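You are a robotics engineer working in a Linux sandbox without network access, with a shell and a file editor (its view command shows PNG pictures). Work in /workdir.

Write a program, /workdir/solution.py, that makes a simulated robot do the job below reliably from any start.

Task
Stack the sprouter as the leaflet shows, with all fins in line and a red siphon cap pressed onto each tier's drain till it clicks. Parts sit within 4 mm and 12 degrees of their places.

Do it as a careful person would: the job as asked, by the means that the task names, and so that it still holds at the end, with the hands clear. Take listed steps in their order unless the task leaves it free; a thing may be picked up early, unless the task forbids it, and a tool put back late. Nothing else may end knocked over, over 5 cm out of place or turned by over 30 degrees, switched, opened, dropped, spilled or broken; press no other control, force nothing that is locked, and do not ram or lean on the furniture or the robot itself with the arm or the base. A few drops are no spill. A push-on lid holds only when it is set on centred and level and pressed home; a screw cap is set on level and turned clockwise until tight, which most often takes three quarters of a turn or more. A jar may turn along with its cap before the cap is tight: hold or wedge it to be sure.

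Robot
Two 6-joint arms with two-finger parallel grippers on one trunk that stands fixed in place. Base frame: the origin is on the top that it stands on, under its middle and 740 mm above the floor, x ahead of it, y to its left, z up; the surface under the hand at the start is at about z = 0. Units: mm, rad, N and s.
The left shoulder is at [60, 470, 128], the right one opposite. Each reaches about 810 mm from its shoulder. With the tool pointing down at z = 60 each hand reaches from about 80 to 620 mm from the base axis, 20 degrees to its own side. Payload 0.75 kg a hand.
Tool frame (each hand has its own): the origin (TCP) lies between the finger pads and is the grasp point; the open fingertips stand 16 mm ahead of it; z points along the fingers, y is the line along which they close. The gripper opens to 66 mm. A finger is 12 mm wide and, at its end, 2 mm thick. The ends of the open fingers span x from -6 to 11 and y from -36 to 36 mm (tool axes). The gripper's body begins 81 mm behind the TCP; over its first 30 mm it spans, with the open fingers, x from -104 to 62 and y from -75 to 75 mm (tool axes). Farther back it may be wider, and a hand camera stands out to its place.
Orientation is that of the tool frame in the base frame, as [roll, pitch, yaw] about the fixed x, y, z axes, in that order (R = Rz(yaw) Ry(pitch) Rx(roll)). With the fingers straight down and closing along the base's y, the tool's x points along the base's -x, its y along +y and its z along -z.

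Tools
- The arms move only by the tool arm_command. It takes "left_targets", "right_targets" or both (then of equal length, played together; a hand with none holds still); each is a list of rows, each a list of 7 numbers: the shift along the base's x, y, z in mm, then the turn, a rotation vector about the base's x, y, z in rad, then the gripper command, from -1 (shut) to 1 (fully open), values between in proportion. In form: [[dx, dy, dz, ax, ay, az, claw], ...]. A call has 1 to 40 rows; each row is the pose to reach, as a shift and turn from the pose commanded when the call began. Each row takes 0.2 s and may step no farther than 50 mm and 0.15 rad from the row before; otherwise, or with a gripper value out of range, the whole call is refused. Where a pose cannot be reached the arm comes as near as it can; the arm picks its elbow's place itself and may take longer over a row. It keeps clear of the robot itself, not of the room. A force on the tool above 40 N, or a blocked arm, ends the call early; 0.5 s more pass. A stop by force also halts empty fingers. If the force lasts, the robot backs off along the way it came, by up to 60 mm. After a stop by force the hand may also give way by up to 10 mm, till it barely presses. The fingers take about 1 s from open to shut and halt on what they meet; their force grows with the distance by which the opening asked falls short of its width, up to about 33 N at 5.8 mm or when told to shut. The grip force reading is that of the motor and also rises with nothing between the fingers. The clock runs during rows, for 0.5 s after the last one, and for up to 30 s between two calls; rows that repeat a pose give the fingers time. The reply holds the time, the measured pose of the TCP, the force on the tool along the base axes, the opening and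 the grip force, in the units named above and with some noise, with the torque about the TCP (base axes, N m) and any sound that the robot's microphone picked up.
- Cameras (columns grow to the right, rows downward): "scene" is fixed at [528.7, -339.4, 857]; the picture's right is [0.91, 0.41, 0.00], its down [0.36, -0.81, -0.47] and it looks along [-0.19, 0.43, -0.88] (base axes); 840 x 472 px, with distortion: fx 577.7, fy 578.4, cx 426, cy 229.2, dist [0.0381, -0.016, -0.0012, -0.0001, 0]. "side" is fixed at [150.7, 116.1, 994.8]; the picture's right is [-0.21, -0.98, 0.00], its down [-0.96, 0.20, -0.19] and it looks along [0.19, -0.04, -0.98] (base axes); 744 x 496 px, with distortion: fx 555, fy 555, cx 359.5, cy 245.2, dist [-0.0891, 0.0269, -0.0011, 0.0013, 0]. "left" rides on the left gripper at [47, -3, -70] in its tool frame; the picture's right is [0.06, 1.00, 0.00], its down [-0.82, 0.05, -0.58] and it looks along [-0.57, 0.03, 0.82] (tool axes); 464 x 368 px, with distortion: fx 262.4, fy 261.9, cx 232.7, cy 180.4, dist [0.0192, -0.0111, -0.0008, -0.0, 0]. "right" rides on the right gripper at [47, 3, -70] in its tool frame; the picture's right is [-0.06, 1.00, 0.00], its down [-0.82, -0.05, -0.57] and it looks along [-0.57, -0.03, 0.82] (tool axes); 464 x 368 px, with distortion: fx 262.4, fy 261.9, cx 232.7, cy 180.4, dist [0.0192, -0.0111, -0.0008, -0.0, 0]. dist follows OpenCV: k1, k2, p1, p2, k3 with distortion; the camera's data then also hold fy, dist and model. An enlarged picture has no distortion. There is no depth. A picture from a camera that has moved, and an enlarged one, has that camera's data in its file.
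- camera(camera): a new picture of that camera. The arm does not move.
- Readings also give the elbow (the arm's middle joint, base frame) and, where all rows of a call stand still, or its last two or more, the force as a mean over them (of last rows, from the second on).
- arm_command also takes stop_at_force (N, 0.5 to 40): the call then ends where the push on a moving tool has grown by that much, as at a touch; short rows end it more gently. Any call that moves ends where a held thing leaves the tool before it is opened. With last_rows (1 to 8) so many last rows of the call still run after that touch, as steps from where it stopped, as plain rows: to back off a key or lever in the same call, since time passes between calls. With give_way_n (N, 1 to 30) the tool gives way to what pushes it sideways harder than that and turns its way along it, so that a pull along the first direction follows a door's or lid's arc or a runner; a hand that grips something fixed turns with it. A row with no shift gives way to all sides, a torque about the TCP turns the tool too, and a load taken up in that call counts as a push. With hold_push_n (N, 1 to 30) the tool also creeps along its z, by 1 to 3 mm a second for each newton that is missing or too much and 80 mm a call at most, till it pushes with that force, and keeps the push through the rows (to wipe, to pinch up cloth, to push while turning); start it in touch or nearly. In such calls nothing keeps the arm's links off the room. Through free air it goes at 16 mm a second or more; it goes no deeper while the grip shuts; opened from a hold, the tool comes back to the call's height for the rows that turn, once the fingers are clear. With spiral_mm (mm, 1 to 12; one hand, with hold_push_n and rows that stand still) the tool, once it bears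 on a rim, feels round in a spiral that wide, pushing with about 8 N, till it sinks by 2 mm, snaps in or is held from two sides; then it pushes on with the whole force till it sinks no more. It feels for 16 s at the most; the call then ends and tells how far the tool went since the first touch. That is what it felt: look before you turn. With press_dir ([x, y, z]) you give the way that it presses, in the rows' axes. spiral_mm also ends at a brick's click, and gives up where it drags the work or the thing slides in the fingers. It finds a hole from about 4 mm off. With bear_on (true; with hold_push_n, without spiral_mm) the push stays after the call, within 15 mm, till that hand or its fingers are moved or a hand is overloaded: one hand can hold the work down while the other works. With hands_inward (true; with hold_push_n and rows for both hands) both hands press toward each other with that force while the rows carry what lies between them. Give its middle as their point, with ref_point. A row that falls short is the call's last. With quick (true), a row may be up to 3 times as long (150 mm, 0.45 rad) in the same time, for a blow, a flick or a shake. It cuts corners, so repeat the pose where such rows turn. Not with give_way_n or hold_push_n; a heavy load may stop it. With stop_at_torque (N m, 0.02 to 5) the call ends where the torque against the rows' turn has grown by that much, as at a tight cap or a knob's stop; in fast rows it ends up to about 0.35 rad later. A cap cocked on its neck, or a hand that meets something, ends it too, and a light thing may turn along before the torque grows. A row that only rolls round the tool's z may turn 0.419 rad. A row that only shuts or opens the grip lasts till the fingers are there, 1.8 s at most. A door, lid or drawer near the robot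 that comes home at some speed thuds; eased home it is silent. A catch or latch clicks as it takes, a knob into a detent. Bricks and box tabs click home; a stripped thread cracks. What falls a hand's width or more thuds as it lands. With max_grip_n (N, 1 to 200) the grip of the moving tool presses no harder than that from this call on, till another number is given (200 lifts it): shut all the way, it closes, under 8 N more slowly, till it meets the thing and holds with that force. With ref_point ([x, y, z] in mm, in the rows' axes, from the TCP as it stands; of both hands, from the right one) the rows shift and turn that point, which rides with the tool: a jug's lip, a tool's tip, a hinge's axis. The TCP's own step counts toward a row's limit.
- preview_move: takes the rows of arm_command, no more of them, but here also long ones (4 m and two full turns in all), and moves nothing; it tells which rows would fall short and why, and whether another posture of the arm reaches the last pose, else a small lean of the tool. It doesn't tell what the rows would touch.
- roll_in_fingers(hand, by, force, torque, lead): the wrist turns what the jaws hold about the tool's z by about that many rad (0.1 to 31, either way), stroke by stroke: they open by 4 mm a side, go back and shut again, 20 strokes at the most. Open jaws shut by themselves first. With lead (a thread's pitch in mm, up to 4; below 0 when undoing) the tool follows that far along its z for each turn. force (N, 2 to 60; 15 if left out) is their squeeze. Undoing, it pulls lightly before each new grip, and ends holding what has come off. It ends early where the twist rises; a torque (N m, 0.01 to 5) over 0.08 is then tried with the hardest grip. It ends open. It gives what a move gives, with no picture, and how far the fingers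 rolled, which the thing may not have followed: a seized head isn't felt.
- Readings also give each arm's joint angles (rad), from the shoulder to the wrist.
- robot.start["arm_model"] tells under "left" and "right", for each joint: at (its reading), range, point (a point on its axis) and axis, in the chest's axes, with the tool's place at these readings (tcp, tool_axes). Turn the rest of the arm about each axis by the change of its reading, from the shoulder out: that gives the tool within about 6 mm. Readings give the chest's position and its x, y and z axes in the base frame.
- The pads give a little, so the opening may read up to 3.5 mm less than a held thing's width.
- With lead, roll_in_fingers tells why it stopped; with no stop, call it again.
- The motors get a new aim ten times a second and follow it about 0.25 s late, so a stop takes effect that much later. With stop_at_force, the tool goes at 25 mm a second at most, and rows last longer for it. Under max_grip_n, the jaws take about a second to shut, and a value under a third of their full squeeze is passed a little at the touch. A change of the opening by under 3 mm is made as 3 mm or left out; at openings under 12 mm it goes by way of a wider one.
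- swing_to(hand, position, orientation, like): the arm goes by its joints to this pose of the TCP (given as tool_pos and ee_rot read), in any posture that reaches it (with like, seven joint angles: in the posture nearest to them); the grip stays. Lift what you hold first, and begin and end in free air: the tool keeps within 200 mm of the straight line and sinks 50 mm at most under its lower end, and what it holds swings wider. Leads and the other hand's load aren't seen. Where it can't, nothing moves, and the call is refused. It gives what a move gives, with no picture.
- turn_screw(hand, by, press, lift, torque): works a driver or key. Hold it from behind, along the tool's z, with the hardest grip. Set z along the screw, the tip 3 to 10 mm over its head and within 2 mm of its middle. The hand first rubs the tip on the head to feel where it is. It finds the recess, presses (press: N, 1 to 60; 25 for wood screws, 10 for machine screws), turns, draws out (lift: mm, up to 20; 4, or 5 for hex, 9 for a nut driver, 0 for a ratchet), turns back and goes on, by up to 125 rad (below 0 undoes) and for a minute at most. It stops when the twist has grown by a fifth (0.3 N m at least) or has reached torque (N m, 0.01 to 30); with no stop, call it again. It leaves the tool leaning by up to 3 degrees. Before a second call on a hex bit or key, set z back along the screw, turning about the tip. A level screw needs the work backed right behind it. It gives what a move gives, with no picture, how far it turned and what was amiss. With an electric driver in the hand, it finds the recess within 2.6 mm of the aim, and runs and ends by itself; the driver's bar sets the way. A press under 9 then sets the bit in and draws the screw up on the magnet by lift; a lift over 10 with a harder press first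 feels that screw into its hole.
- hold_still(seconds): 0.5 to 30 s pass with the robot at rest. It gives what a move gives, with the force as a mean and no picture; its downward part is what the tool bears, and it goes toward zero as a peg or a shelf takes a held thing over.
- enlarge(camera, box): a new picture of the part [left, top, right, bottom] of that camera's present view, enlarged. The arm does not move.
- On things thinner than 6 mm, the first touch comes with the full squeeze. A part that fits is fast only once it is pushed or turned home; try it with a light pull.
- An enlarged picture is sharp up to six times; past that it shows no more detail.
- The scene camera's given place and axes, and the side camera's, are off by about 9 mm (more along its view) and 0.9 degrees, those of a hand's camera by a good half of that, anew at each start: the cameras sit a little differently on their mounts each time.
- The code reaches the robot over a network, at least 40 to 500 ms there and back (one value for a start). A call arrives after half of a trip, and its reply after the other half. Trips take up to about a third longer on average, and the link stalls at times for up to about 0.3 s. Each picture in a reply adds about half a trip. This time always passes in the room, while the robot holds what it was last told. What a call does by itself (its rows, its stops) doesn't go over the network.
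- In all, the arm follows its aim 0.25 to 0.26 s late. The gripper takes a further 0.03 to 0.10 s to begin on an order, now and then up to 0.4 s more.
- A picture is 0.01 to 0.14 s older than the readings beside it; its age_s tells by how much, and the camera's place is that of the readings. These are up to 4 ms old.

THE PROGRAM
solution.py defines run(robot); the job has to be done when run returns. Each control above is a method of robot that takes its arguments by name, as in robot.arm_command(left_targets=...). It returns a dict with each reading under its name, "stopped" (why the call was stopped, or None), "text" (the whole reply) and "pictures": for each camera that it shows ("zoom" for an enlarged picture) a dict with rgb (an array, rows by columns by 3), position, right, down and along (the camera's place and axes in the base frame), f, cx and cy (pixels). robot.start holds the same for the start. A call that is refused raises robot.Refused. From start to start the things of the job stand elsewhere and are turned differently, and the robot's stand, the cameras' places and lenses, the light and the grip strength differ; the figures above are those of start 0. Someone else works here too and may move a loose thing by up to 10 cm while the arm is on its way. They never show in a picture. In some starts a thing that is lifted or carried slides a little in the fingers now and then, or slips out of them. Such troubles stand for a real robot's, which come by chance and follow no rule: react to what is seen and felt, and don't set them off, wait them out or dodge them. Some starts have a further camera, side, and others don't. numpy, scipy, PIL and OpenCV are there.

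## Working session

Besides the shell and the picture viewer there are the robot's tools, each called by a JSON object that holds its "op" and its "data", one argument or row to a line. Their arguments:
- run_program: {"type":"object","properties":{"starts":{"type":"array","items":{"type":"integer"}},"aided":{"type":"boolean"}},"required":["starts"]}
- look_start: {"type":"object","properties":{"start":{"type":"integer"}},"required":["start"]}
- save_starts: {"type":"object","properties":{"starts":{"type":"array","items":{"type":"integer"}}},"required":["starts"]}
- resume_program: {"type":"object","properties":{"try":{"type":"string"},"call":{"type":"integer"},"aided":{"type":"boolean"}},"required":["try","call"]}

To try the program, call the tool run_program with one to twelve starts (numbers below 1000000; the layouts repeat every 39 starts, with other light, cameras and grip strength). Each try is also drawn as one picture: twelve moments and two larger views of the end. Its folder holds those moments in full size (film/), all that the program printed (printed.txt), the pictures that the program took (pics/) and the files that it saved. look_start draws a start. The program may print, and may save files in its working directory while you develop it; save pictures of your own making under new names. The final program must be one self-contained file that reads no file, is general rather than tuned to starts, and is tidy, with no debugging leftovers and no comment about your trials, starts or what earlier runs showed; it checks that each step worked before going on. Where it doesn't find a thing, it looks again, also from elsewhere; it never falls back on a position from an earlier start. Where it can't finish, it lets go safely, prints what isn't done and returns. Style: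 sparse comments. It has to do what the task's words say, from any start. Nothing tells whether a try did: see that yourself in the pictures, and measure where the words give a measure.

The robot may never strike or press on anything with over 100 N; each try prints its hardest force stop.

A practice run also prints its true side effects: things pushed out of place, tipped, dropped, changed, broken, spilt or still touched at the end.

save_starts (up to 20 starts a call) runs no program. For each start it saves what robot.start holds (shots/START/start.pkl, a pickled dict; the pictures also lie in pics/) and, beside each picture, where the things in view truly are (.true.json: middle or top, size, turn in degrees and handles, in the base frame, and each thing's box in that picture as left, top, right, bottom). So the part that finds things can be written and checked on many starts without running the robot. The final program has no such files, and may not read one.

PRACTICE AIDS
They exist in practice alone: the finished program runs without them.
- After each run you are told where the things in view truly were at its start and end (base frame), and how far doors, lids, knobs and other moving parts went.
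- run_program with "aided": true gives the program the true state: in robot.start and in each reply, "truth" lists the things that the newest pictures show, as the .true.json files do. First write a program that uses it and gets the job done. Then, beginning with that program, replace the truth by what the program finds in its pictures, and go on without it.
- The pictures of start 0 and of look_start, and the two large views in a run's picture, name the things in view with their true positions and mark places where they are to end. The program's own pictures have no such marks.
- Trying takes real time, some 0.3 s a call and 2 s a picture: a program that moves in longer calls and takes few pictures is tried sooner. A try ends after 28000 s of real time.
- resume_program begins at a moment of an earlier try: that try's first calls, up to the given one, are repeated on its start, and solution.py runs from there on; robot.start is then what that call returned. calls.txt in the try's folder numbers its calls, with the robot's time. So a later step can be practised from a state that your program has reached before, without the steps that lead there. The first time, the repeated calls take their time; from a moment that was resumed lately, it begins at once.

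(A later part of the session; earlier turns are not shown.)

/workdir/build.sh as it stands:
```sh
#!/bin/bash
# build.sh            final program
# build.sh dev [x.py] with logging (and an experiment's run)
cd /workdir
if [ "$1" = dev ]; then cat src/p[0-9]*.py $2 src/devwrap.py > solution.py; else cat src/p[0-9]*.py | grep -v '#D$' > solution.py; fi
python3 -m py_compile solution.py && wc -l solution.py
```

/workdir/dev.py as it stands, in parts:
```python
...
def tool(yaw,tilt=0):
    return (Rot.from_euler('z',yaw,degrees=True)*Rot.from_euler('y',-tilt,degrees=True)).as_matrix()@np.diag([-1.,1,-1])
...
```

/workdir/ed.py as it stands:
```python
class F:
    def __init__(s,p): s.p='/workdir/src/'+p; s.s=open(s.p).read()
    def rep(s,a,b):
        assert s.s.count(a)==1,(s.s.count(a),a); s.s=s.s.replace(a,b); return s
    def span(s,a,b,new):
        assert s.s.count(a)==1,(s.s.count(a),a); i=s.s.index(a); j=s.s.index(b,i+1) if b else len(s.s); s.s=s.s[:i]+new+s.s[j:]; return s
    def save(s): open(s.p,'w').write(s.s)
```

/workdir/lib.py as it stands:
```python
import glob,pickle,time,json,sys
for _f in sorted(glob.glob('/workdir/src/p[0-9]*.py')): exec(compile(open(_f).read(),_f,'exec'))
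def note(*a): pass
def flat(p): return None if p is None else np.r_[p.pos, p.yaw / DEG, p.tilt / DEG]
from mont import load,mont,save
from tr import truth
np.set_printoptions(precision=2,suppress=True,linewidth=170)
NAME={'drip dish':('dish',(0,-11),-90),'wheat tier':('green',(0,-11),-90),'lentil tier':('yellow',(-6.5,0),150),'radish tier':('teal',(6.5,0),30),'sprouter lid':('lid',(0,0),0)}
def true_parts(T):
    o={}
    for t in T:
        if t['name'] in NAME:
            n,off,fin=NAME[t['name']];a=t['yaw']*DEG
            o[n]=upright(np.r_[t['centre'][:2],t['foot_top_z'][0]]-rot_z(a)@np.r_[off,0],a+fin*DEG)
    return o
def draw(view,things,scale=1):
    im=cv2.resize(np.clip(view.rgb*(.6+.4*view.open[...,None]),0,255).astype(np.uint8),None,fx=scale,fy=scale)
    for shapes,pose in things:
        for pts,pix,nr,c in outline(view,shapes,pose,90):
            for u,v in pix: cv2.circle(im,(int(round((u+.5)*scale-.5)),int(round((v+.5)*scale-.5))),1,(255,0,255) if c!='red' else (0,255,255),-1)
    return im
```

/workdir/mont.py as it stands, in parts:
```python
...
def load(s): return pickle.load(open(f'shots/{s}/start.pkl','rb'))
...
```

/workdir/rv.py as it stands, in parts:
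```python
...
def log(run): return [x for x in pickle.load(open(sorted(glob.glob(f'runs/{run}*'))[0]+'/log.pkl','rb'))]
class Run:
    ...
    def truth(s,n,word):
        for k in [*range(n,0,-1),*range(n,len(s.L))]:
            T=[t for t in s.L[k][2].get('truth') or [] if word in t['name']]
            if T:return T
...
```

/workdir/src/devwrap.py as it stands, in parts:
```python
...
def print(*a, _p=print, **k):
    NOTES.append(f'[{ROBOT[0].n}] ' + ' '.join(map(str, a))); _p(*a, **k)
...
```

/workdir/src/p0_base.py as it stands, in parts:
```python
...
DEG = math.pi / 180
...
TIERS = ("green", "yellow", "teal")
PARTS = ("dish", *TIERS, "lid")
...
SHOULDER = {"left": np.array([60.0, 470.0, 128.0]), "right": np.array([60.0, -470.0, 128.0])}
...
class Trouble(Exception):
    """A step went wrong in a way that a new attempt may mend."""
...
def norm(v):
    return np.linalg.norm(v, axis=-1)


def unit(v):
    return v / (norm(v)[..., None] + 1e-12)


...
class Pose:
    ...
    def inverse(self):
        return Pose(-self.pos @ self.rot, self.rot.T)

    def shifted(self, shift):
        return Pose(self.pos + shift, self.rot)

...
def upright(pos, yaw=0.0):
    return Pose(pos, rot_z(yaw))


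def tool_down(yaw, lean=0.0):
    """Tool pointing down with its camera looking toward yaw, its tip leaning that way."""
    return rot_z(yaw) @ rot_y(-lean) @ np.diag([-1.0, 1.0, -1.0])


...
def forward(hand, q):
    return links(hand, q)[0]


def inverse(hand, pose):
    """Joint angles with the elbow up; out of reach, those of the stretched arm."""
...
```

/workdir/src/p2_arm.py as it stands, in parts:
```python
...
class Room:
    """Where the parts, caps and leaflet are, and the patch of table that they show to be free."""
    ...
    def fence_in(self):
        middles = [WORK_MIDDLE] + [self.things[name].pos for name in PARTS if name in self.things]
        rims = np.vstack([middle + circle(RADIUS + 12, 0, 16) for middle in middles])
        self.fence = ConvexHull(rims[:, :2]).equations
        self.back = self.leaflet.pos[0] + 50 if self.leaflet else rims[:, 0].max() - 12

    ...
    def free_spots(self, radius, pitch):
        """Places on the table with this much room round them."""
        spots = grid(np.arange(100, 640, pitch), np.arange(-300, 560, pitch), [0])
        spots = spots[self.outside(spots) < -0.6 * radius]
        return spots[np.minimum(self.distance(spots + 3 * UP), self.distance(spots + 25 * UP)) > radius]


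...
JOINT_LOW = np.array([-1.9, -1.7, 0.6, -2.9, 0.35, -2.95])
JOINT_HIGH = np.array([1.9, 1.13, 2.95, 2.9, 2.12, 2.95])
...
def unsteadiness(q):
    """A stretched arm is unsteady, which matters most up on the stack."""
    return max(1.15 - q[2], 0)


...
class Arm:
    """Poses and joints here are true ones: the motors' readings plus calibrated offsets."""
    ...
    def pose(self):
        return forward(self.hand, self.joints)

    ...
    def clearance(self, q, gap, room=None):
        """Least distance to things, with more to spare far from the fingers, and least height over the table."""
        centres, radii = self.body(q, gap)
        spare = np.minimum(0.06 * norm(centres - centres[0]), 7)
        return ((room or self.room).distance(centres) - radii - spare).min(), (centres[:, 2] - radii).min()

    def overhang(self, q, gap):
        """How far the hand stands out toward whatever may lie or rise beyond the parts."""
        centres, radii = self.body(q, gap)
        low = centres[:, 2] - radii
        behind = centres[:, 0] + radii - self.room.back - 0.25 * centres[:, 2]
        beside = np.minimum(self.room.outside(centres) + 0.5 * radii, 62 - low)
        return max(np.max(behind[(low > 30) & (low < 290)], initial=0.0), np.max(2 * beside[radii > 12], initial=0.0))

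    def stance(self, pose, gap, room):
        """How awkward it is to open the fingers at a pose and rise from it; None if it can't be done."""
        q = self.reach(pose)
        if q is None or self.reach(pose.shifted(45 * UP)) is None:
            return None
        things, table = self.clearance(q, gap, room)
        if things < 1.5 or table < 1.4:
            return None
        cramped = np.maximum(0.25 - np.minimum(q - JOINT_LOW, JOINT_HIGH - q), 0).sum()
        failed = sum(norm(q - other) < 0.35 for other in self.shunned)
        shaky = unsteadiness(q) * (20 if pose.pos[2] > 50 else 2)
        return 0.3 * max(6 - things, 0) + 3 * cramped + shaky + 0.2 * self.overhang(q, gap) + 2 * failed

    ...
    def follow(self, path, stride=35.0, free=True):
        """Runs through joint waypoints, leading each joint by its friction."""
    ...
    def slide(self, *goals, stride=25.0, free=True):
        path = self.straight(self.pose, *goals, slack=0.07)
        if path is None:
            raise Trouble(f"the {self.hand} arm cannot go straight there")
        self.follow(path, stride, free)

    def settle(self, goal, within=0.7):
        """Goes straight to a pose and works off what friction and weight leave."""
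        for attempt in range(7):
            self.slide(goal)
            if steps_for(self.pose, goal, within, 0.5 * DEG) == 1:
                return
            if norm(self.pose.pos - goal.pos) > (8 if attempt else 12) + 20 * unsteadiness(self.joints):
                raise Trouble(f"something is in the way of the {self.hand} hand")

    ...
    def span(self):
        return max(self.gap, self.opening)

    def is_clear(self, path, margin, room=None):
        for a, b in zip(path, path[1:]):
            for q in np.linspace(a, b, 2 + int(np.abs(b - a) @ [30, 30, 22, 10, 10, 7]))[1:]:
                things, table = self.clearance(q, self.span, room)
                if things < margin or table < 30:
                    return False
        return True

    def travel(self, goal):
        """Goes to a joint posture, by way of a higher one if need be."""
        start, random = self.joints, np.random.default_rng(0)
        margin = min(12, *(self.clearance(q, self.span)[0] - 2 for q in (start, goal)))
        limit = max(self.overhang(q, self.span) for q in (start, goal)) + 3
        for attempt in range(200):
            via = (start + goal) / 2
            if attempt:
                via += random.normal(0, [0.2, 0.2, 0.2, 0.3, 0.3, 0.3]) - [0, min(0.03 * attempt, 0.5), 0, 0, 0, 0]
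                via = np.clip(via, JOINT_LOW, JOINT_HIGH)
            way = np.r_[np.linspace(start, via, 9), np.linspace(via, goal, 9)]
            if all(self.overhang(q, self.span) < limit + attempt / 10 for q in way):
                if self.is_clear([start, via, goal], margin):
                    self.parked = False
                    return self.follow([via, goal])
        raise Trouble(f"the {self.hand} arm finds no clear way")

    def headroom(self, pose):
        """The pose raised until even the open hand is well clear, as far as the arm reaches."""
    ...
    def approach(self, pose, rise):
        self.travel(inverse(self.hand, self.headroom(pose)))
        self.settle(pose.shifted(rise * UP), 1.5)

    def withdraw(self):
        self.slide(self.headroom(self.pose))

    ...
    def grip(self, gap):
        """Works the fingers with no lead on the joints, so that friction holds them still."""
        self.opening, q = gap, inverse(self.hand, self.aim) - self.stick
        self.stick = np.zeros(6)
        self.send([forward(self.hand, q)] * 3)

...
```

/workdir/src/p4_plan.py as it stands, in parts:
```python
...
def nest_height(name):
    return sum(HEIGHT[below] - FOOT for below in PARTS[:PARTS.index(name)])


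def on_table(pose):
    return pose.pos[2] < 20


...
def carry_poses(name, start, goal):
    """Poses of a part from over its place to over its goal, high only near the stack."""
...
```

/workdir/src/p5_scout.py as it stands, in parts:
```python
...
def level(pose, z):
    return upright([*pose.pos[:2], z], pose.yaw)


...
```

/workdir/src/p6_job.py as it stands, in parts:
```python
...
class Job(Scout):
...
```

```bash
cd /workdir; python3 - <<'E'
from ed import F
F('p2_arm.py').span('''        for attempt in range(200):''','''        raise Trouble(f"the {self.hand} arm finds no clear way")''','''        for attempt in range(400):
            vias = np.array([start, goal] if attempt > 30 and attempt % 2 else [(start + goal) / 2])
            if attempt:
                vias += random.normal(0, [0.2, 0.2, 0.2, 0.3, 0.3, 0.3], vias.shape) / len(vias) ** 2
                vias[:, 1] -= min(0.03 * attempt, 0.5) * random.uniform(0.3, 1.3, len(vias))
                vias = np.clip(vias, JOINT_LOW, JOINT_HIGH)
            path = [start, *vias, goal]
            way = np.vstack([np.linspace(a, b, 9) for a, b in zip(path, path[1:])])
            if all(self.overhang(q, self.span) < limit + attempt / 10 for q in way) and self.is_clear(path, margin):
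                self.parked = False
                return self.follow(path[1:])
''').rep('(20 if pose.pos[2] > 50 else 2)','(20 if pose.pos[2] > 50 else 4)').save()
E
sed -i 's/^def note(\*a): pass/def note(*a): pass\ndef mark(*a,**k): pass/' lib.py
cat > t13.py <<'E'
# stress test of travel: from over random low stances to the park posture and to other stances
from lib import *
class Rb: pass
LY={2:150,4:150,11:150,13:150,18:150,30:150,15:50,17:50,21:50}
def one(s):
    T=truth(s);rb=Rb();rb.start=load(s);room=Room();room.things.update(true_parts(T));room.leaflet=upright([572,LY.get(s,100),0]);room.fence_in();rng=np.random.default_rng(s)
    for n in TIERS: room.things[n]=level(room.things['dish'],nest_height(n))
    out=[];t0=time.time()
    for h in SHOULDER:
        a=Arm(rb,h,room);a.offsets=np.zeros(6);Q=[];spots=room.free_spots(26,25)
        if s==0 and h=='right': Q.append(np.array([78.6,56,32.7,11,47.1,164.4])*DEG)
        while len(Q)<12:
            p=Pose(spots[rng.integers(len(spots))]+[0,0,22],tool_down(rng.uniform(0,6.3),rng.choice([0,45,-45])*DEG))
            c=a.stance(p,32,room)
            if c is not None and c<8: Q.append(inverse(h,a.headroom(p)))
        park=inverse(h,Pose(SHOULDER[h]+[190,0,130],tool_down(0)));paths=[];a.follow=lambda path:paths.append(len(path));fail=0
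        for k,q in enumerate(Q):
            for st,go in((q,park),(park,q),(q,Q[k-1])):
                a.read=forward(h,st)
                try:a.travel(go)
                except Trouble: fail+=1;print('   fail',s,h,(st/DEG).round(),(go/DEG).round(),a.clearance(st,66),a.clearance(go,66))
        out.append(f'{h} fail {fail} two {sum(n==3 for n in paths)}')
    return f'{s} {out} {time.time()-t0:.0f}s'
if __name__=='__main__':
    import multiprocessing as mp
    with mp.Pool(2) as p:
        for o in p.imap(one,eval(sys.argv[1])):print(o,flush=True)
E
timeout 550 python3 t13.py 'range(0,39,3)'
```

```text
0 ['left fail 0 two 0', 'right fail 0 two 2'] 4s
3 ['left fail 0 two 0', 'right fail 0 two 0'] 2s
6 ['left fail 0 two 1', 'right fail 0 two 0'] 2s
9 ['left fail 0 two 1', 'right fail 0 two 0'] 3s
12 ['left fail 0 two 0', 'right fail 0 two 0'] 3s
15 ['left fail 0 two 0', 'right fail 0 two 2'] 4s
18 ['left fail 0 two 0', 'right fail 0 two 0'] 2s
21 ['left fail 0 two 0', 'right fail 0 two 0'] 3s
24 ['left fail 0 two 0', 'right fail 0 two 0'] 3s
27 ['left fail 0 two 0', 'right fail 0 two 0'] 4s
30 ['left fail 0 two 0', 'right fail 0 two 0'] 3s
33 ['left fail 0 two 1', 'right fail 0 two 0'] 3s
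36 ['left fail 0 two 0', 'right fail 0 two 0'] 2s
```

```bash
cd /workdir; cat > q35.py <<'E'
from rv import *
for run in sorted(glob.glob('runs/025*')):
    M=[kw for t,kw,r in log(run[5:]) if t=='mark' and kw['tag']=='follow' and kw['free']];s=run[9:]
    for h in SHOULDER:
        m=[k for k in M if k['hand']==h];out=[];sd=[]
        for j in range(6):
            # reversals only: lag tells (true band - model) twice over
            x=[(k['goal'][j]-k['got'][j])*np.sign(k['stick'][j])/2/DEG for k in m if k['stick'][j]*k['old'][j]<0 and abs(k['goal'][j]-k['prev'][j])>1.5*DEG]
            out.append(np.median(x) if x else np.nan);sd.append(np.std(x) if x else np.nan)
        s+=f'  {h[0]} {np.round(out,2)}'
    print(s,'sd',np.round(sd,1))
E
python3 q35.py
```

```text
start111  l [-0.07 -0.11  0.1  -0.2   0.08 -0.  ]  r [ 0.07 -0.08  0.27 -0.39 -0.03  0.06] sd [0.4 0.4 1.  0.5 0.9 0.2]
start112  l [-0.03 -0.13  0.15 -0.14  0.08 -0.09]  r [-0.02 -0.09  0.14  0.32  0.09 -0.02] sd [0.3 0.5 1.  0.8 0.7 0.3]
start113  l [ 0.04 -0.03  0.22  0.1  -0.01 -0.08]  r [ 0.01 -0.07  0.31  0.01  0.03 -0.54] sd [0.4 0.3 0.5 0.4 0.7 0.2]
start114  l [-0.11 -0.09  0.11 -0.35  0.06  0.01]  r [-0.01 -0.1   0.29 -0.02 -0.01  0.02] sd [0.3 0.5 0.5 0.4 0.5 0.2]
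start115  l [ 0.04 -0.07  0.12 -0.2   0.11 -0.05]  r [-0.14  0.06  0.39 -0.01  0.07 -0.08] sd [0.4 0.7 0.7 0.7 0.8 0.3]
start116  l [-0.09 -0.13  0.14  0.06  0.1  -0.04]  r [-0.03 -0.3   0.14  0.23  0.04  0.02] sd [0.3 0.6 0.9 0.7 0.8 0.5]
start117  l [-0.09 -0.06  0.14  0.07  0.05 -0.09]  r [ 0.08 -0.03  0.52  0.66  0.01 -0.09] sd [0.4 0.4 0.6 0.6 0.6 0.6]
start118  l [-0.11 -0.18  0.09 -0.11  0.05 -0.05]  r [-0.02 -0.15  0.36  0.08  0.01 -0.24] sd [0.3 0.5 0.8 0.6 0.6 0.2]
start119  l [-0.   -0.09  0.14  0.07  0.12  0.08]  r [-0.03 -0.    0.17  0.19 -0.13 -0.17] sd [0.4 0.4 0.7 0.7 0.4 0.5]
start120  l [-0.01 -0.07  0.13  0.2  -0.01 -0.08]  r [-0.02 -0.1   0.06  0.14 -0.03 -0.1 ] sd [0.4 0.7 1.2 0.5 1.4 1.1]
start121  l [-0.1  -0.17  0.24  0.    0.09  0.01]  r [ 0.02 -0.29  0.11  0.17  0.04  0.  ] sd [0.6 0.7 1.  0.7 0.7 0.3]
start122  l [ 0.01 -0.09  0.15  0.21 -0.   -0.02]  r [-0.06  0.03  0.37 -0.13  0.06 -0.17] sd [0.2 0.7 1.  0.8 0.8 0.6]
```

```bash
cd /workdir; python3 - <<'E'
from ed import F
F('p2_arm.py').rep('''        for attempt in range(7):
            self.slide(goal)
''','''        for attempt in range(7):
            way = norm(self.pose.pos - goal.pos)
            self.slide(goal)
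''').rep('''(8 if attempt else 12) + 20 * unsteadiness(self.joints):''','''(8 if attempt else 11 + 0.07 * way) + 20 * unsteadiness(self.joints):''').save()
E
grep -h -B3 -A1 -E "left the tool|has slipped" runs/0{16,17,18,19,2}*/notes.txt | grep -E "spy|Trying|gripped" | cut -c1-135 | head -60
```

```text
[260] gripped yellow 1.6 [-0.8 -0.4 -2.  -0.1  0.1 -0.3]
[263]    spy yellow [477.6 191.2  59.4] true [475.0, 192.0, 54.0] -40.0 tilt 2 [29.0, 78.0] gap 1.6
[264] Trying again: the left arm stopped: stopped in row 14 (left hand): the held thing left the tool; the commanded pose is now the me
[267]    spy yellow [399.9 141.9 103. ] true [421.0, 140.0, 21.0] -1.0 tilt 0 [0.0, 42.0] gap 0.0
[285] gripped yellow 1.5 [-0.3  0.4  0.   0.2  0.3  0.2]
[286] Trying again: the left arm stopped: stopped in row 6 (left hand): the held thing left the tool; the commanded pose is now the mea
[289]    spy yellow [487.5 189.5  57.7] true [475.0, 191.0, 21.0] -40.0 tilt 0 [0.0, 42.0] gap 0.0
```

```bash
cd /workdir; cat > x30.py <<'E'


# experiment: drop things on purpose
_carry = Job.carry
def carry(self, goal):
    name, arm, grasp, _ = self.load
    if not hasattr(self, 'drops'):
        self.rng = np.random.default_rng(int(abs(self.robot.start['left_tool_pos'][0]) * 10))
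        self.drops = {str(self.rng.choice(['green', 'yellow', 'teal'])): self.rng.choice([20, 45, 80, 115]), 'lid': self.rng.choice([15, 45, 80, 115]), 'seat': self.rng.choice([0, 20]), 'table': 0}
    key = name if name in PARTS else 'table' if on_table(goal) else 'seat'
    if key not in self.drops or (name in PARTS and on_table(goal)): return _carry(self, goal)
    d = self.drops.pop(key); here = arm.pose @ grasp.tool.inverse()
    off = unit((here.pos - goal.pos) * [1, 1, 0]) * d
    if name in PARTS:
        poses = [p @ grasp.tool for p in carry_poses(name, here, goal)]
        arm.slide(poses[0]); arm.slide(*poses[1:3], poses[3].shifted(off))
    else:
        arm.withdraw(); arm.approach(goal.shifted(off) @ grasp.tool, 70 if on_table(goal) else 50)
    arm.grip(grasp.gap); arm.grip(0)
    print('INJECTED', name, key, d); self.robot.camera(camera='scene')
    word = {'green': 'wheat', 'yellow': 'lentil', 'teal': 'radish', 'lid': 'lid'}.get(name, 'siphon')
    print('   ', [(t['centre'], t['tilt']) for t in self.robot.truth if word in t['name'] and norm(np.array(t['centre']) - goal.pos) < 220], 'goal', goal.pos.round())
    raise Trouble('injected')
Job.carry = carry
E
./build.sh dev x30.py
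```

```text
1934 solution.py
```

{"op": "run_program", "data": {
  "starts": [117,123,124,125,126,127],
  "aided": true
}}

```text
start 117: the program ran to its end; ended at 3182 s after 1742 calls; force stops 0; side effects: none; picture: runs/026_start117/film.png
truly, at the start (base frame, mm): drip dish middle [294.0, 61.0, 20.0], turned -80.0 degrees; wheat tier middle [304.0, -117.0, 21.0], turned -88.0 degrees; lentil tier middle [475.0, 194.0, 21.0], turned -40.0 degrees; radish tier middle [164.0, 267.0, 21.0], turned -56.0 degrees; sprouter lid middle [479.0, 9.0, 17.0], turned -93.0 degrees; siphon cap middle [525.0, -160.0, 9.0], turned 75.0 degrees; siphon cap middle [469.0, -93.0, 9.0], turned -7.0 degrees; siphon cap middle [338.0, 234.0, 9.0], turned 24.0 degrees; pineapple cube middle [319.0, -255.0, 25.0], turned -89.0 degrees; carrot stub middle [382.0, -254.0, 19.0], turned -89.0 degrees; cucumber round middle [445.0, -252.0, 24.0], turned -69.0 degrees; apple wedge middle [253.0, -252.0, 18.0], turned -68.0 degrees; kale floret middle [510.0, -252.0, 23.0], turned -85.0 degrees; pineapple cube middle [318.0, -326.0, 25.0], turned -66.0 degrees; carrot stub middle [381.0, -325.0, 19.0], turned -111.0 degrees; shallow foil pan middle [382.0, -325.0, 11.0], turned -90.0 degrees
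truly, at the end (base frame, mm): drip dish middle [293.0, 62.0, 20.0], turned -80.0 degrees; wheat tier middle [293.0, 62.0, 54.0], turned -79.0 degrees; lentil tier middle [298.0, 60.0, 89.0], turned 44.0 degrees; radish tier middle [295.0, 66.0, 124.0], turned 162.0 degrees; sprouter lid middle [475.0, 11.0, 17.0], turned -93.0 degrees; siphon cap middle [292.0, 35.0, 123.0], turned -1.0 degrees; apple wedge middle [256.0, -397.0, 18.0], turned -109.0 degrees; pineapple cube middle [316.0, -395.0, 25.0], turned -105.0 degrees; apple wedge middle [253.0, -326.0, 18.0], turned -108.0 degrees; pineapple cube middle [318.0, -326.0, 25.0], turned -66.0 degrees; carrot stub middle [382.0, -395.0, 19.0], turned -70.0 degrees; week box middle [324.0, -650.0, 30.0], turned -90.0 degrees; carrot stub middle [381.0, -325.0, 19.0], turned -111.0 degrees; cucumber round middle [445.0, -397.0, 24.0], turned -70.0 degrees; shallow foil pan middle [382.0, -325.0, 11.0], turned -90.0 degrees; pineapple cube middle [319.0, -255.0, 25.0], turned -89.0 degrees
INJECTED cap 1 table 0
    [([304.0, 196.0, 9.0], 90)] goal [300. 200.   9.]
Trying again: injected.
INJECTED cap 1 seat 0
    [([335.0, 70.0, 54.0], 0)] goal [330.  72.  53.]
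Trying again: injected.
INJECTED teal teal 45
    [([202.0, 165.0, 21.0], 0)] goal [298.  67. 103.]
Trying again: injected.
INJECTED lid lid 115
    [] goal [297.  67. 138.]
Trying again: injected.
Trying again: the lid part is not to be seen.
Trying again: the lid part is not to be seen.
Trying again: the lid part is not to be seen.
Trying again: the lid part is not to be seen.
Trying again: the lid part is not to be seen.
Trying again: the lid part is not to be seen.
Trying again: the lid part is not to be seen.
Trying again: the lid part is not to be seen.
Trying again: the lid part is not to be seen.
Trying again: the lid part is not to be seen.
Trying again: the lid part is not to be seen.
Trying again: the lid part is not to be seen.
Trying again: the lid part is not to be seen.
Trying again: the lid part is not to be seen.
Trying again: the lid part is not to be seen.
Stopped, since a step keeps failing. Not done: stack lid, centre lid
calls 1742

start 123: the program ran to its end; ended at 1179 s after 828 calls; force stops 0; side effects: none; picture: runs/026_start123/film.png
truly, at the start (base frame, mm): drip dish middle [295.0, 124.0, 20.0], turned -93.0 degrees; wheat tier middle [278.0, -54.0, 21.0], turned -97.0 degrees; lentil tier middle [475.0, 194.0, 21.0], turned -40.0 degrees; radish tier middle [200.0, 337.0, 21.0], turned -114.0 degrees; sprouter lid middle [474.0, -3.0, 17.0], turned -107.0 degrees; siphon cap middle [459.0, -121.0, 9.0], turned -34.0 degrees; siphon cap middle [532.0, -138.0, 9.0], turned 62.0 degrees; siphon cap middle [425.0, 374.0, 9.0], turned -170.0 degrees; pineapple cube middle [319.0, -255.0, 25.0], turned -89.0 degrees; apple wedge middle [253.0, -252.0, 18.0], turned -68.0 degrees; carrot stub middle [381.0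, -254.0, 19.0], turned -89.0 degrees; cucumber round middle [445.0, -252.0, 24.0], turned -69.0 degrees; pineapple cube middle [318.0, -326.0, 25.0], turned -66.0 degrees; sprouter leaflet middle [669.0, 100.0, 133.0], turned -90.0 degrees; apple wedge middle [253.0, -326.0, 18.0], turned -108.0 degrees; carrot stub middle [381.0, -325.0, 19.0], turned -111.0 degrees
truly, at the end (base frame, mm): drip dish middle [295.0, 124.0, 20.0], turned -93.0 degrees; wheat tier middle [295.0, 123.0, 54.0], turned -93.0 degrees; lentil tier middle [301.0, 119.0, 89.0], turned 27.0 degrees; radish tier middle [302.0, 126.0, 124.0], turned 146.0 degrees; sprouter lid middle [307.0, 122.0, 155.0], turned -90.0 degrees; apple wedge middle [255.0, -397.0, 18.0], turned -109.0 degrees; pineapple cube middle [316.0, -395.0, 25.0], turned -105.0 degrees; apple wedge middle [253.0, -326.0, 18.0], turned -108.0 degrees; pineapple cube middle [318.0, -326.0, 25.0], turned -66.0 degrees; carrot stub middle [382.0, -395.0, 19.0], turned -70.0 degrees; week box middle [324.0, -650.0, 30.0], turned -90.0 degrees; carrot stub middle [381.0, -325.0, 19.0], turned -111.0 degrees; cucumber round middle [445.0, -397.0, 24.0], turned -70.0 degrees; shallow foil pan middle [382.0, -325.0, 11.0], turned -90.0 degrees; apple wedge middle [253.0, -252.0, 18.0], turned -68.0 degrees; pineapple cube middle [319.0, -255.0, 25.0], turned -89.0 degrees
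INJECTED cap 2 table 0
    [([326.0, 201.0, 9.0], 89)] goal [250. 225.  12.]
Trying again: injected.
Trying again: there is no way to take the cap.
INJECTED cap 1 seat 0
    [([338.0, 122.0, 54.0], 0), ([326.0, 201.0, 9.0], 89)] goal [337. 125.  53.]
Trying again: injected.
INJECTED teal teal 115
    [([230.0, 260.0, 21.0], 0)] goal [303. 126. 103.]
Trying again: injected.
Trying again: there is no way to take the cap.
INJECTED lid lid 80
    [] goal [305. 125. 138.]
Trying again: injected.
The sprouter is stacked and all three caps are on.
calls 828

start 124: the program ran to its end; ended at 3418 s after 1925 calls; force stops 0; side effects: none; picture: runs/026_start124/film.png
truly, at the start (base frame, mm): drip dish middle [273.0, 138.0, 20.0], turned -71.0 degrees; wheat tier middle [185.0, -91.0, 21.0], turned -66.0 degrees; lentil tier middle [475.0, 194.0, 21.0], turned -40.0 degrees; radish tier middle [288.0, 427.0, 21.0], turned 3.0 degrees; sprouter lid middle [480.0, 7.0, 17.0], turned -94.0 degrees; siphon cap middle [382.0, -101.0, 9.0], turned 132.0 degrees; siphon cap middle [429.0, -98.0, 9.0], turned 133.0 degrees; siphon cap middle [429.0, 390.0, 9.0], turned -172.0 degrees; pineapple cube middle [319.0, -255.0, 25.0], turned -89.0 degrees; carrot stub middle [382.0, -254.0, 19.0], turned -89.0 degrees; cucumber round middle [445.0, -252.0, 24.0], turned -69.0 degrees; apple wedge middle [253.0, -252.0, 18.0], turned -68.0 degrees; kale floret middle [510.0, -252.0, 23.0], turned -85.0 degrees; pineapple cube middle [318.0, -326.0, 25.0], turned -66.0 degrees; carrot stub middle [381.0, -325.0, 19.0], turned -111.0 degrees; shallow foil pan middle [382.0, -325.0, 11.0], turned -90.0 degrees
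truly, at the end (base frame, mm): drip dish middle [273.0, 138.0, 20.0], turned -72.0 degrees; wheat tier middle [273.0, 138.0, 54.0], turned -71.0 degrees; lentil tier middle [279.0, 136.0, 89.0], turned 48.0 degrees; radish tier middle [276.0, 143.0, 124.0], turned 169.0 degrees; sprouter lid middle [480.0, 7.0, 17.0], turned -94.0 degrees; apple wedge middle [256.0, -397.0, 18.0], turned -109.0 degrees; pineapple cube middle [316.0, -395.0, 25.0], turned -105.0 degrees; apple wedge middle [253.0, -326.0, 18.0], turned -108.0 degrees; pineapple cube middle [318.0, -326.0, 25.0], turned -66.0 degrees; carrot stub middle [382.0, -395.0, 19.0], turned -70.0 degrees; week box middle [324.0, -650.0, 30.0], turned -90.0 degrees; carrot stub middle [381.0, -325.0, 19.0], turned -111.0 degrees; cucumber round middle [445.0, -397.0, 24.0], turned -70.0 degrees; shallow foil pan middle [382.0, -325.0, 11.0], turned -90.0 degrees; apple wedge middle [253.0, -252.0, 18.0], turned -68.0 degrees; pineapple cube middle [319.0, -255.0, 25.0], turned -89.0 degrees
INJECTED green green 80
    [([235.0, 35.0, 40.0], 24)] goal [283. 140.  33.]
Trying again: injected.
Trying again: the green part is not to be seen.
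Trying again: the green part was not where it had been.
Trying again: the green part was not where it had been.
Trying again: the green part was not where it had been.
Trying again: the green part is not to be seen.
Trying again: the green part was not where it had been.
Trying again: the green part is not to be seen.
Trying again: the green part is not to be seen.
Trying again: the green part was not where it had been.
Trying again: the green part is not to be seen.
Trying again: the green part was not where it had been.
Trying again: the green part was not where it had been.
Trying again: the green part was not where it had been.
INJECTED cap 1 table 0
    [([132.0, 332.0, 9.0], 90)] goal [275. 275.  12.]
Trying again: injected.
INJECTED cap 1 seat 20
    [([321.0, 170.0, 50.0], 0)] goal [314. 151.  53.]
Trying again: injected.
Trying again: there is no way to take the cap.
Trying again: a cap was not where it had been.
Trying again: no cap is to be seen.
Trying again: a cap was not where it had been.
Trying again: no cap is to be seen.
Trying again: a cap was not where it had been.
Trying again: no cap is to be seen.
Trying again: a cap was not where it had been.
Trying again: no cap is to be seen.
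Trying again: a cap was not where it had been.
Trying again: no cap is to be seen.
Trying again: a cap was not where it had been.
Trying again: no cap is to be seen.
Trying again: a cap was not where it had been.
Trying again: no cap is to be seen.
Trying again: a cap was not where it had been.
Trying again: no cap is to be seen.
Stopped, since a step keeps failing. Not done: cap teal, centre teal, stack lid, centre lid
calls 1925

start 125: the program ran to its end; ended at 1017 s after 462 calls; force stops 0; side effects: none; picture: runs/026_start125/film.png
truly, at the start (base frame, mm): drip dish middle [304.0, 100.0, 20.0], turned -90.0 degrees; wheat tier middle [158.0, -80.0, 21.0], turned -138.0 degrees; lentil tier middle [463.0, 275.0, 21.0], turned -49.0 degrees; radish tier middle [264.0, 305.0, 21.0], turned -23.0 degrees; sprouter lid middle [423.0, -66.0, 17.0], turned -96.0 degrees; siphon cap middle [536.0, -101.0, 9.0], turned 102.0 degrees; siphon cap middle [597.0, -161.0, 9.0], turned 77.0 degrees; siphon cap middle [393.0, 454.0, 9.0], turned -92.0 degrees; pineapple cube middle [319.0, -255.0, 25.0], turned -89.0 degrees; carrot stub middle [381.0, -254.0, 19.0], turned -89.0 degrees; cucumber round middle [445.0, -252.0, 24.0], turned -69.0 degrees; apple wedge middle [253.0, -252.0, 18.0], turned -68.0 degrees; kale floret middle [510.0, -253.0, 23.0], turned -85.0 degrees; carrot stub middle [381.0, -325.0, 19.0], turned -111.0 degrees; pineapple cube middle [318.0, -326.0, 25.0], turned -66.0 degrees; shallow foil pan middle [382.0, -325.0, 11.0], turned -90.0 degrees
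truly, at the end (base frame, mm): drip dish middle [304.0, 100.0, 20.0], turned -90.0 degrees; wheat tier middle [225.0, 27.0, 39.0], turned -77.0 degrees; lentil tier middle [463.0, 275.0, 21.0], turned -49.0 degrees; radish tier middle [264.0, 305.0, 21.0], turned -23.0 degrees; sprouter lid middle [423.0, -66.0, 17.0], turned -96.0 degrees; siphon cap middle [536.0, -101.0, 9.0], turned 102.0 degrees; siphon cap middle [597.0, -161.0, 9.0], turned 77.0 degrees; siphon cap middle [393.0, 454.0, 9.0], turned -92.0 degrees; apple wedge middle [255.0, -397.0, 18.0], turned -109.0 degrees; pineapple cube middle [316.0, -395.0, 25.0], turned -105.0 degrees; apple wedge middle [253.0, -326.0, 18.0], turned -108.0 degrees; pineapple cube middle [318.0, -326.0, 25.0], turned -66.0 degrees; carrot stub middle [382.0, -395.0, 19.0], turned -70.0 degrees; week box middle [324.0, -650.0, 30.0], turned -90.0 degrees; carrot stub middle [381.0, -325.0, 19.0], turned -111.0 degrees; cucumber round middle [445.0, -397.0, 24.0], turned -70.0 degrees
Trying again: the green has moved.
INJECTED green green 80
    [([225.0, 27.0, 39.0], 25)] goal [314.  98.  33.]
Trying again: injected.
Trying again: the green part was not where it had been.
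Trying again: the green part was not where it had been.
Trying again: the green part was not where it had been.
Trying again: the green part was not where it had been.
Trying again: the green part was not where it had been.
Trying again: the green part was not where it had been.
Trying again: the green part was not where it had been.
Trying again: the green part was not where it had been.
Trying again: the green part was not where it had been.
Trying again: the green part was not where it had been.
Trying again: the green part was not where it had been.
Trying again: the green part was not where it had been.
Trying again: the green part was not where it had been.
Trying again: the green part was not where it had been.
Stopped, since a step keeps failing. Not done: stack green, cap green, centre green, stack yellow, cap yellow, centre yellow, stack teal, cap teal, centre teal, stack lid, centre lid
calls 462

start 126: the program ran to its end; ended at 3631 s after 2070 calls; force stops 0; side effects: none; picture: runs/026_start126/film.png
truly, at the start (base frame, mm): drip dish middle [279.0, 112.0, 20.0], turned -73.0 degrees; wheat tier middle [281.0, -84.0, 21.0], turned -62.0 degrees; lentil tier middle [475.0, 194.0, 21.0], turned -40.0 degrees; radish tier middle [302.0, 402.0, 21.0], turned 20.0 degrees; sprouter lid middle [477.0, -8.0, 17.0], turned -98.0 degrees; siphon cap middle [420.0, -146.0, 9.0], turned -96.0 degrees; siphon cap middle [471.0, -142.0, 9.0], turned 128.0 degrees; siphon cap middle [494.0, 346.0, 9.0], turned -9.0 degrees; pineapple cube middle [319.0, -255.0, 25.0], turned -89.0 degrees; carrot stub middle [382.0, -254.0, 19.0], turned -89.0 degrees; apple wedge middle [253.0, -252.0, 18.0], turned -68.0 degrees; cucumber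 round middle [445.0, -252.0, 24.0], turned -69.0 degrees; pineapple cube middle [318.0, -326.0, 25.0], turned -66.0 degrees; carrot stub middle [381.0, -325.0, 19.0], turned -111.0 degrees; kale floret middle [510.0, -252.0, 23.0], turned -85.0 degrees; apple wedge middle [253.0, -326.0, 18.0], turned -108.0 degrees
truly, at the end (base frame, mm): drip dish middle [279.0, 112.0, 20.0], turned -73.0 degrees; wheat tier middle [279.0, 113.0, 54.0], turned -74.0 degrees; lentil tier middle [284.0, 111.0, 89.0], turned 45.0 degrees; radish tier middle [282.0, 116.0, 124.0], turned 167.0 degrees; sprouter lid middle [418.0, -138.0, 19.0], turned -97.0 degrees; siphon cap middle [281.0, 85.0, 123.0], turned 40.0 degrees; apple wedge middle [256.0, -397.0, 18.0], turned -109.0 degrees; pineapple cube middle [316.0, -395.0, 25.0], turned -105.0 degrees; apple wedge middle [253.0, -326.0, 18.0], turned -108.0 degrees; pineapple cube middle [318.0, -326.0, 25.0], turned -66.0 degrees; carrot stub middle [382.0, -395.0, 19.0], turned -70.0 degrees; week box middle [324.0, -650.0, 30.0], turned -90.0 degrees; carrot stub middle [381.0, -325.0, 19.0], turned -111.0 degrees; cucumber round middle [445.0, -397.0, 24.0], turned -70.0 degrees; shallow foil pan middle [382.0, -325.0, 11.0], turned -90.0 degrees; pineapple cube middle [319.0, -255.0, 25.0], turned -89.0 degrees
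Trying again: the cap 2 has moved.
INJECTED cap 2 table 0
    [([388.0, 301.0, 9.0], 90)] goal [375. 300.   9.]
Trying again: injected.
INJECTED cap 2 seat 0
    [([319.0, 124.0, 54.0], 0)] goal [320. 124.  53.]
Trying again: injected.
INJECTED teal teal 20
    [([286.0, 127.0, 129.0], 17)] goal [290. 112. 103.]
Trying again: injected.
Trying again: the teal part was not where it had been.
Trying again: the teal has moved.
Trying again: the teal part was not where it had been.
Trying again: the teal has moved.
Trying again: the teal has moved.
INJECTED lid lid 115
    [] goal [289. 114. 138.]
Trying again: injected.
Trying again: the lid part is not to be seen.
Trying again: the lid part is not to be seen.
Trying again: the lid part is not to be seen.
Trying again: the lid part is not to be seen.
Trying again: the lid part is not to be seen.
Trying again: the lid part is not to be seen.
Trying again: the lid part is not to be seen.
Trying again: the lid part is not to be seen.
Trying again: the lid part is not to be seen.
Trying again: the lid part is not to be seen.
Trying again: the lid part is not to be seen.
Trying again: the lid part is not to be seen.
Trying again: the lid part is not to be seen.
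Trying again: the lid part is not to be seen.
Trying again: the lid part is not to be seen.
Stopped, since a step keeps failing. Not done: stack lid, centre lid
calls 2070

start 127: the program ran to its end; ended at 1030 s after 464 calls; force stops 0; side effects: none; picture: runs/026_start127/film.png
truly, at the start (base frame, mm): drip dish middle [268.0, 112.0, 20.0], turned -128.0 degrees; wheat tier middle [222.0, -92.0, 21.0], turned 75.0 degrees; lentil tier middle [475.0, 194.0, 21.0], turned -40.0 degrees; radish tier middle [228.0, 328.0, 21.0], turned 99.0 degrees; sprouter lid middle [457.0, -30.0, 17.0], turned -88.0 degrees; siphon cap middle [537.0, -133.0, 9.0], turned 12.0 degrees; siphon cap middle [405.0, -125.0, 9.0], turned -93.0 degrees; siphon cap middle [483.0, 325.0, 9.0], turned 17.0 degrees; pineapple cube middle [319.0, -255.0, 25.0], turned -89.0 degrees; apple wedge middle [253.0, -252.0, 18.0], turned -68.0 degrees; carrot stub middle [382.0, -254.0, 19.0], turned -89.0 degrees; cucumber round middle [445.0, -252.0, 24.0], turned -69.0 degrees; pineapple cube middle [318.0, -326.0, 25.0], turned -66.0 degrees; apple wedge middle [253.0, -326.0, 18.0], turned -108.0 degrees; carrot stub middle [381.0, -325.0, 19.0], turned -111.0 degrees; shallow foil pan middle [382.0, -325.0, 11.0], turned -90.0 degrees
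truly, at the end (base frame, mm): drip dish middle [268.0, 112.0, 20.0], turned -128.0 degrees; wheat tier middle [249.0, 1.0, 44.0], turned -131.0 degrees; lentil tier middle [475.0, 194.0, 21.0], turned -40.0 degrees; radish tier middle [228.0, 328.0, 21.0], turned 99.0 degrees; sprouter lid middle [457.0, -30.0, 17.0], turned -88.0 degrees; siphon cap middle [537.0, -133.0, 9.0], turned 12.0 degrees; siphon cap middle [405.0, -125.0, 9.0], turned -93.0 degrees; siphon cap middle [483.0, 325.0, 9.0], turned 17.0 degrees; apple wedge middle [256.0, -397.0, 18.0], turned -109.0 degrees; pineapple cube middle [316.0, -395.0, 25.0], turned -105.0 degrees; apple wedge middle [253.0, -326.0, 18.0], turned -108.0 degrees; pineapple cube middle [318.0, -326.0, 25.0], turned -66.0 degrees; carrot stub middle [382.0, -395.0, 19.0], turned -70.0 degrees; week box middle [324.0, -650.0, 30.0], turned -90.0 degrees; carrot stub middle [381.0, -325.0, 19.0], turned -111.0 degrees; cucumber round middle [445.0, -397.0, 24.0], turned -70.0 degrees
INJECTED green green 80
    [([249.0, 1.0, 44.0], 23)] goal [279. 105.  33.]
Trying again: injected.
Trying again: the green part was not where it had been.
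Trying again: the green part was not where it had been.
Trying again: the green part was not where it had been.
Trying again: the green part was not where it had been.
Trying again: the green part was not where it had been.
Trying again: the green part was not where it had been.
Trying again: the green part was not where it had been.
Trying again: the green part was not where it had been.
Trying again: the green part was not where it had been.
Trying again: the green part was not where it had been.
Trying again: the green part was not where it had been.
Trying again: the green part was not where it had been.
Trying again: the green part was not where it had been.
Trying again: the green part was not where it had been.
Trying again: the green part was not where it had been.
Stopped, since a step keeps failing. Not done: stack green, cap green, centre green, stack yellow, cap yellow, centre yellow, stack teal, cap teal, centre teal, stack lid, centre lid
calls 464
```

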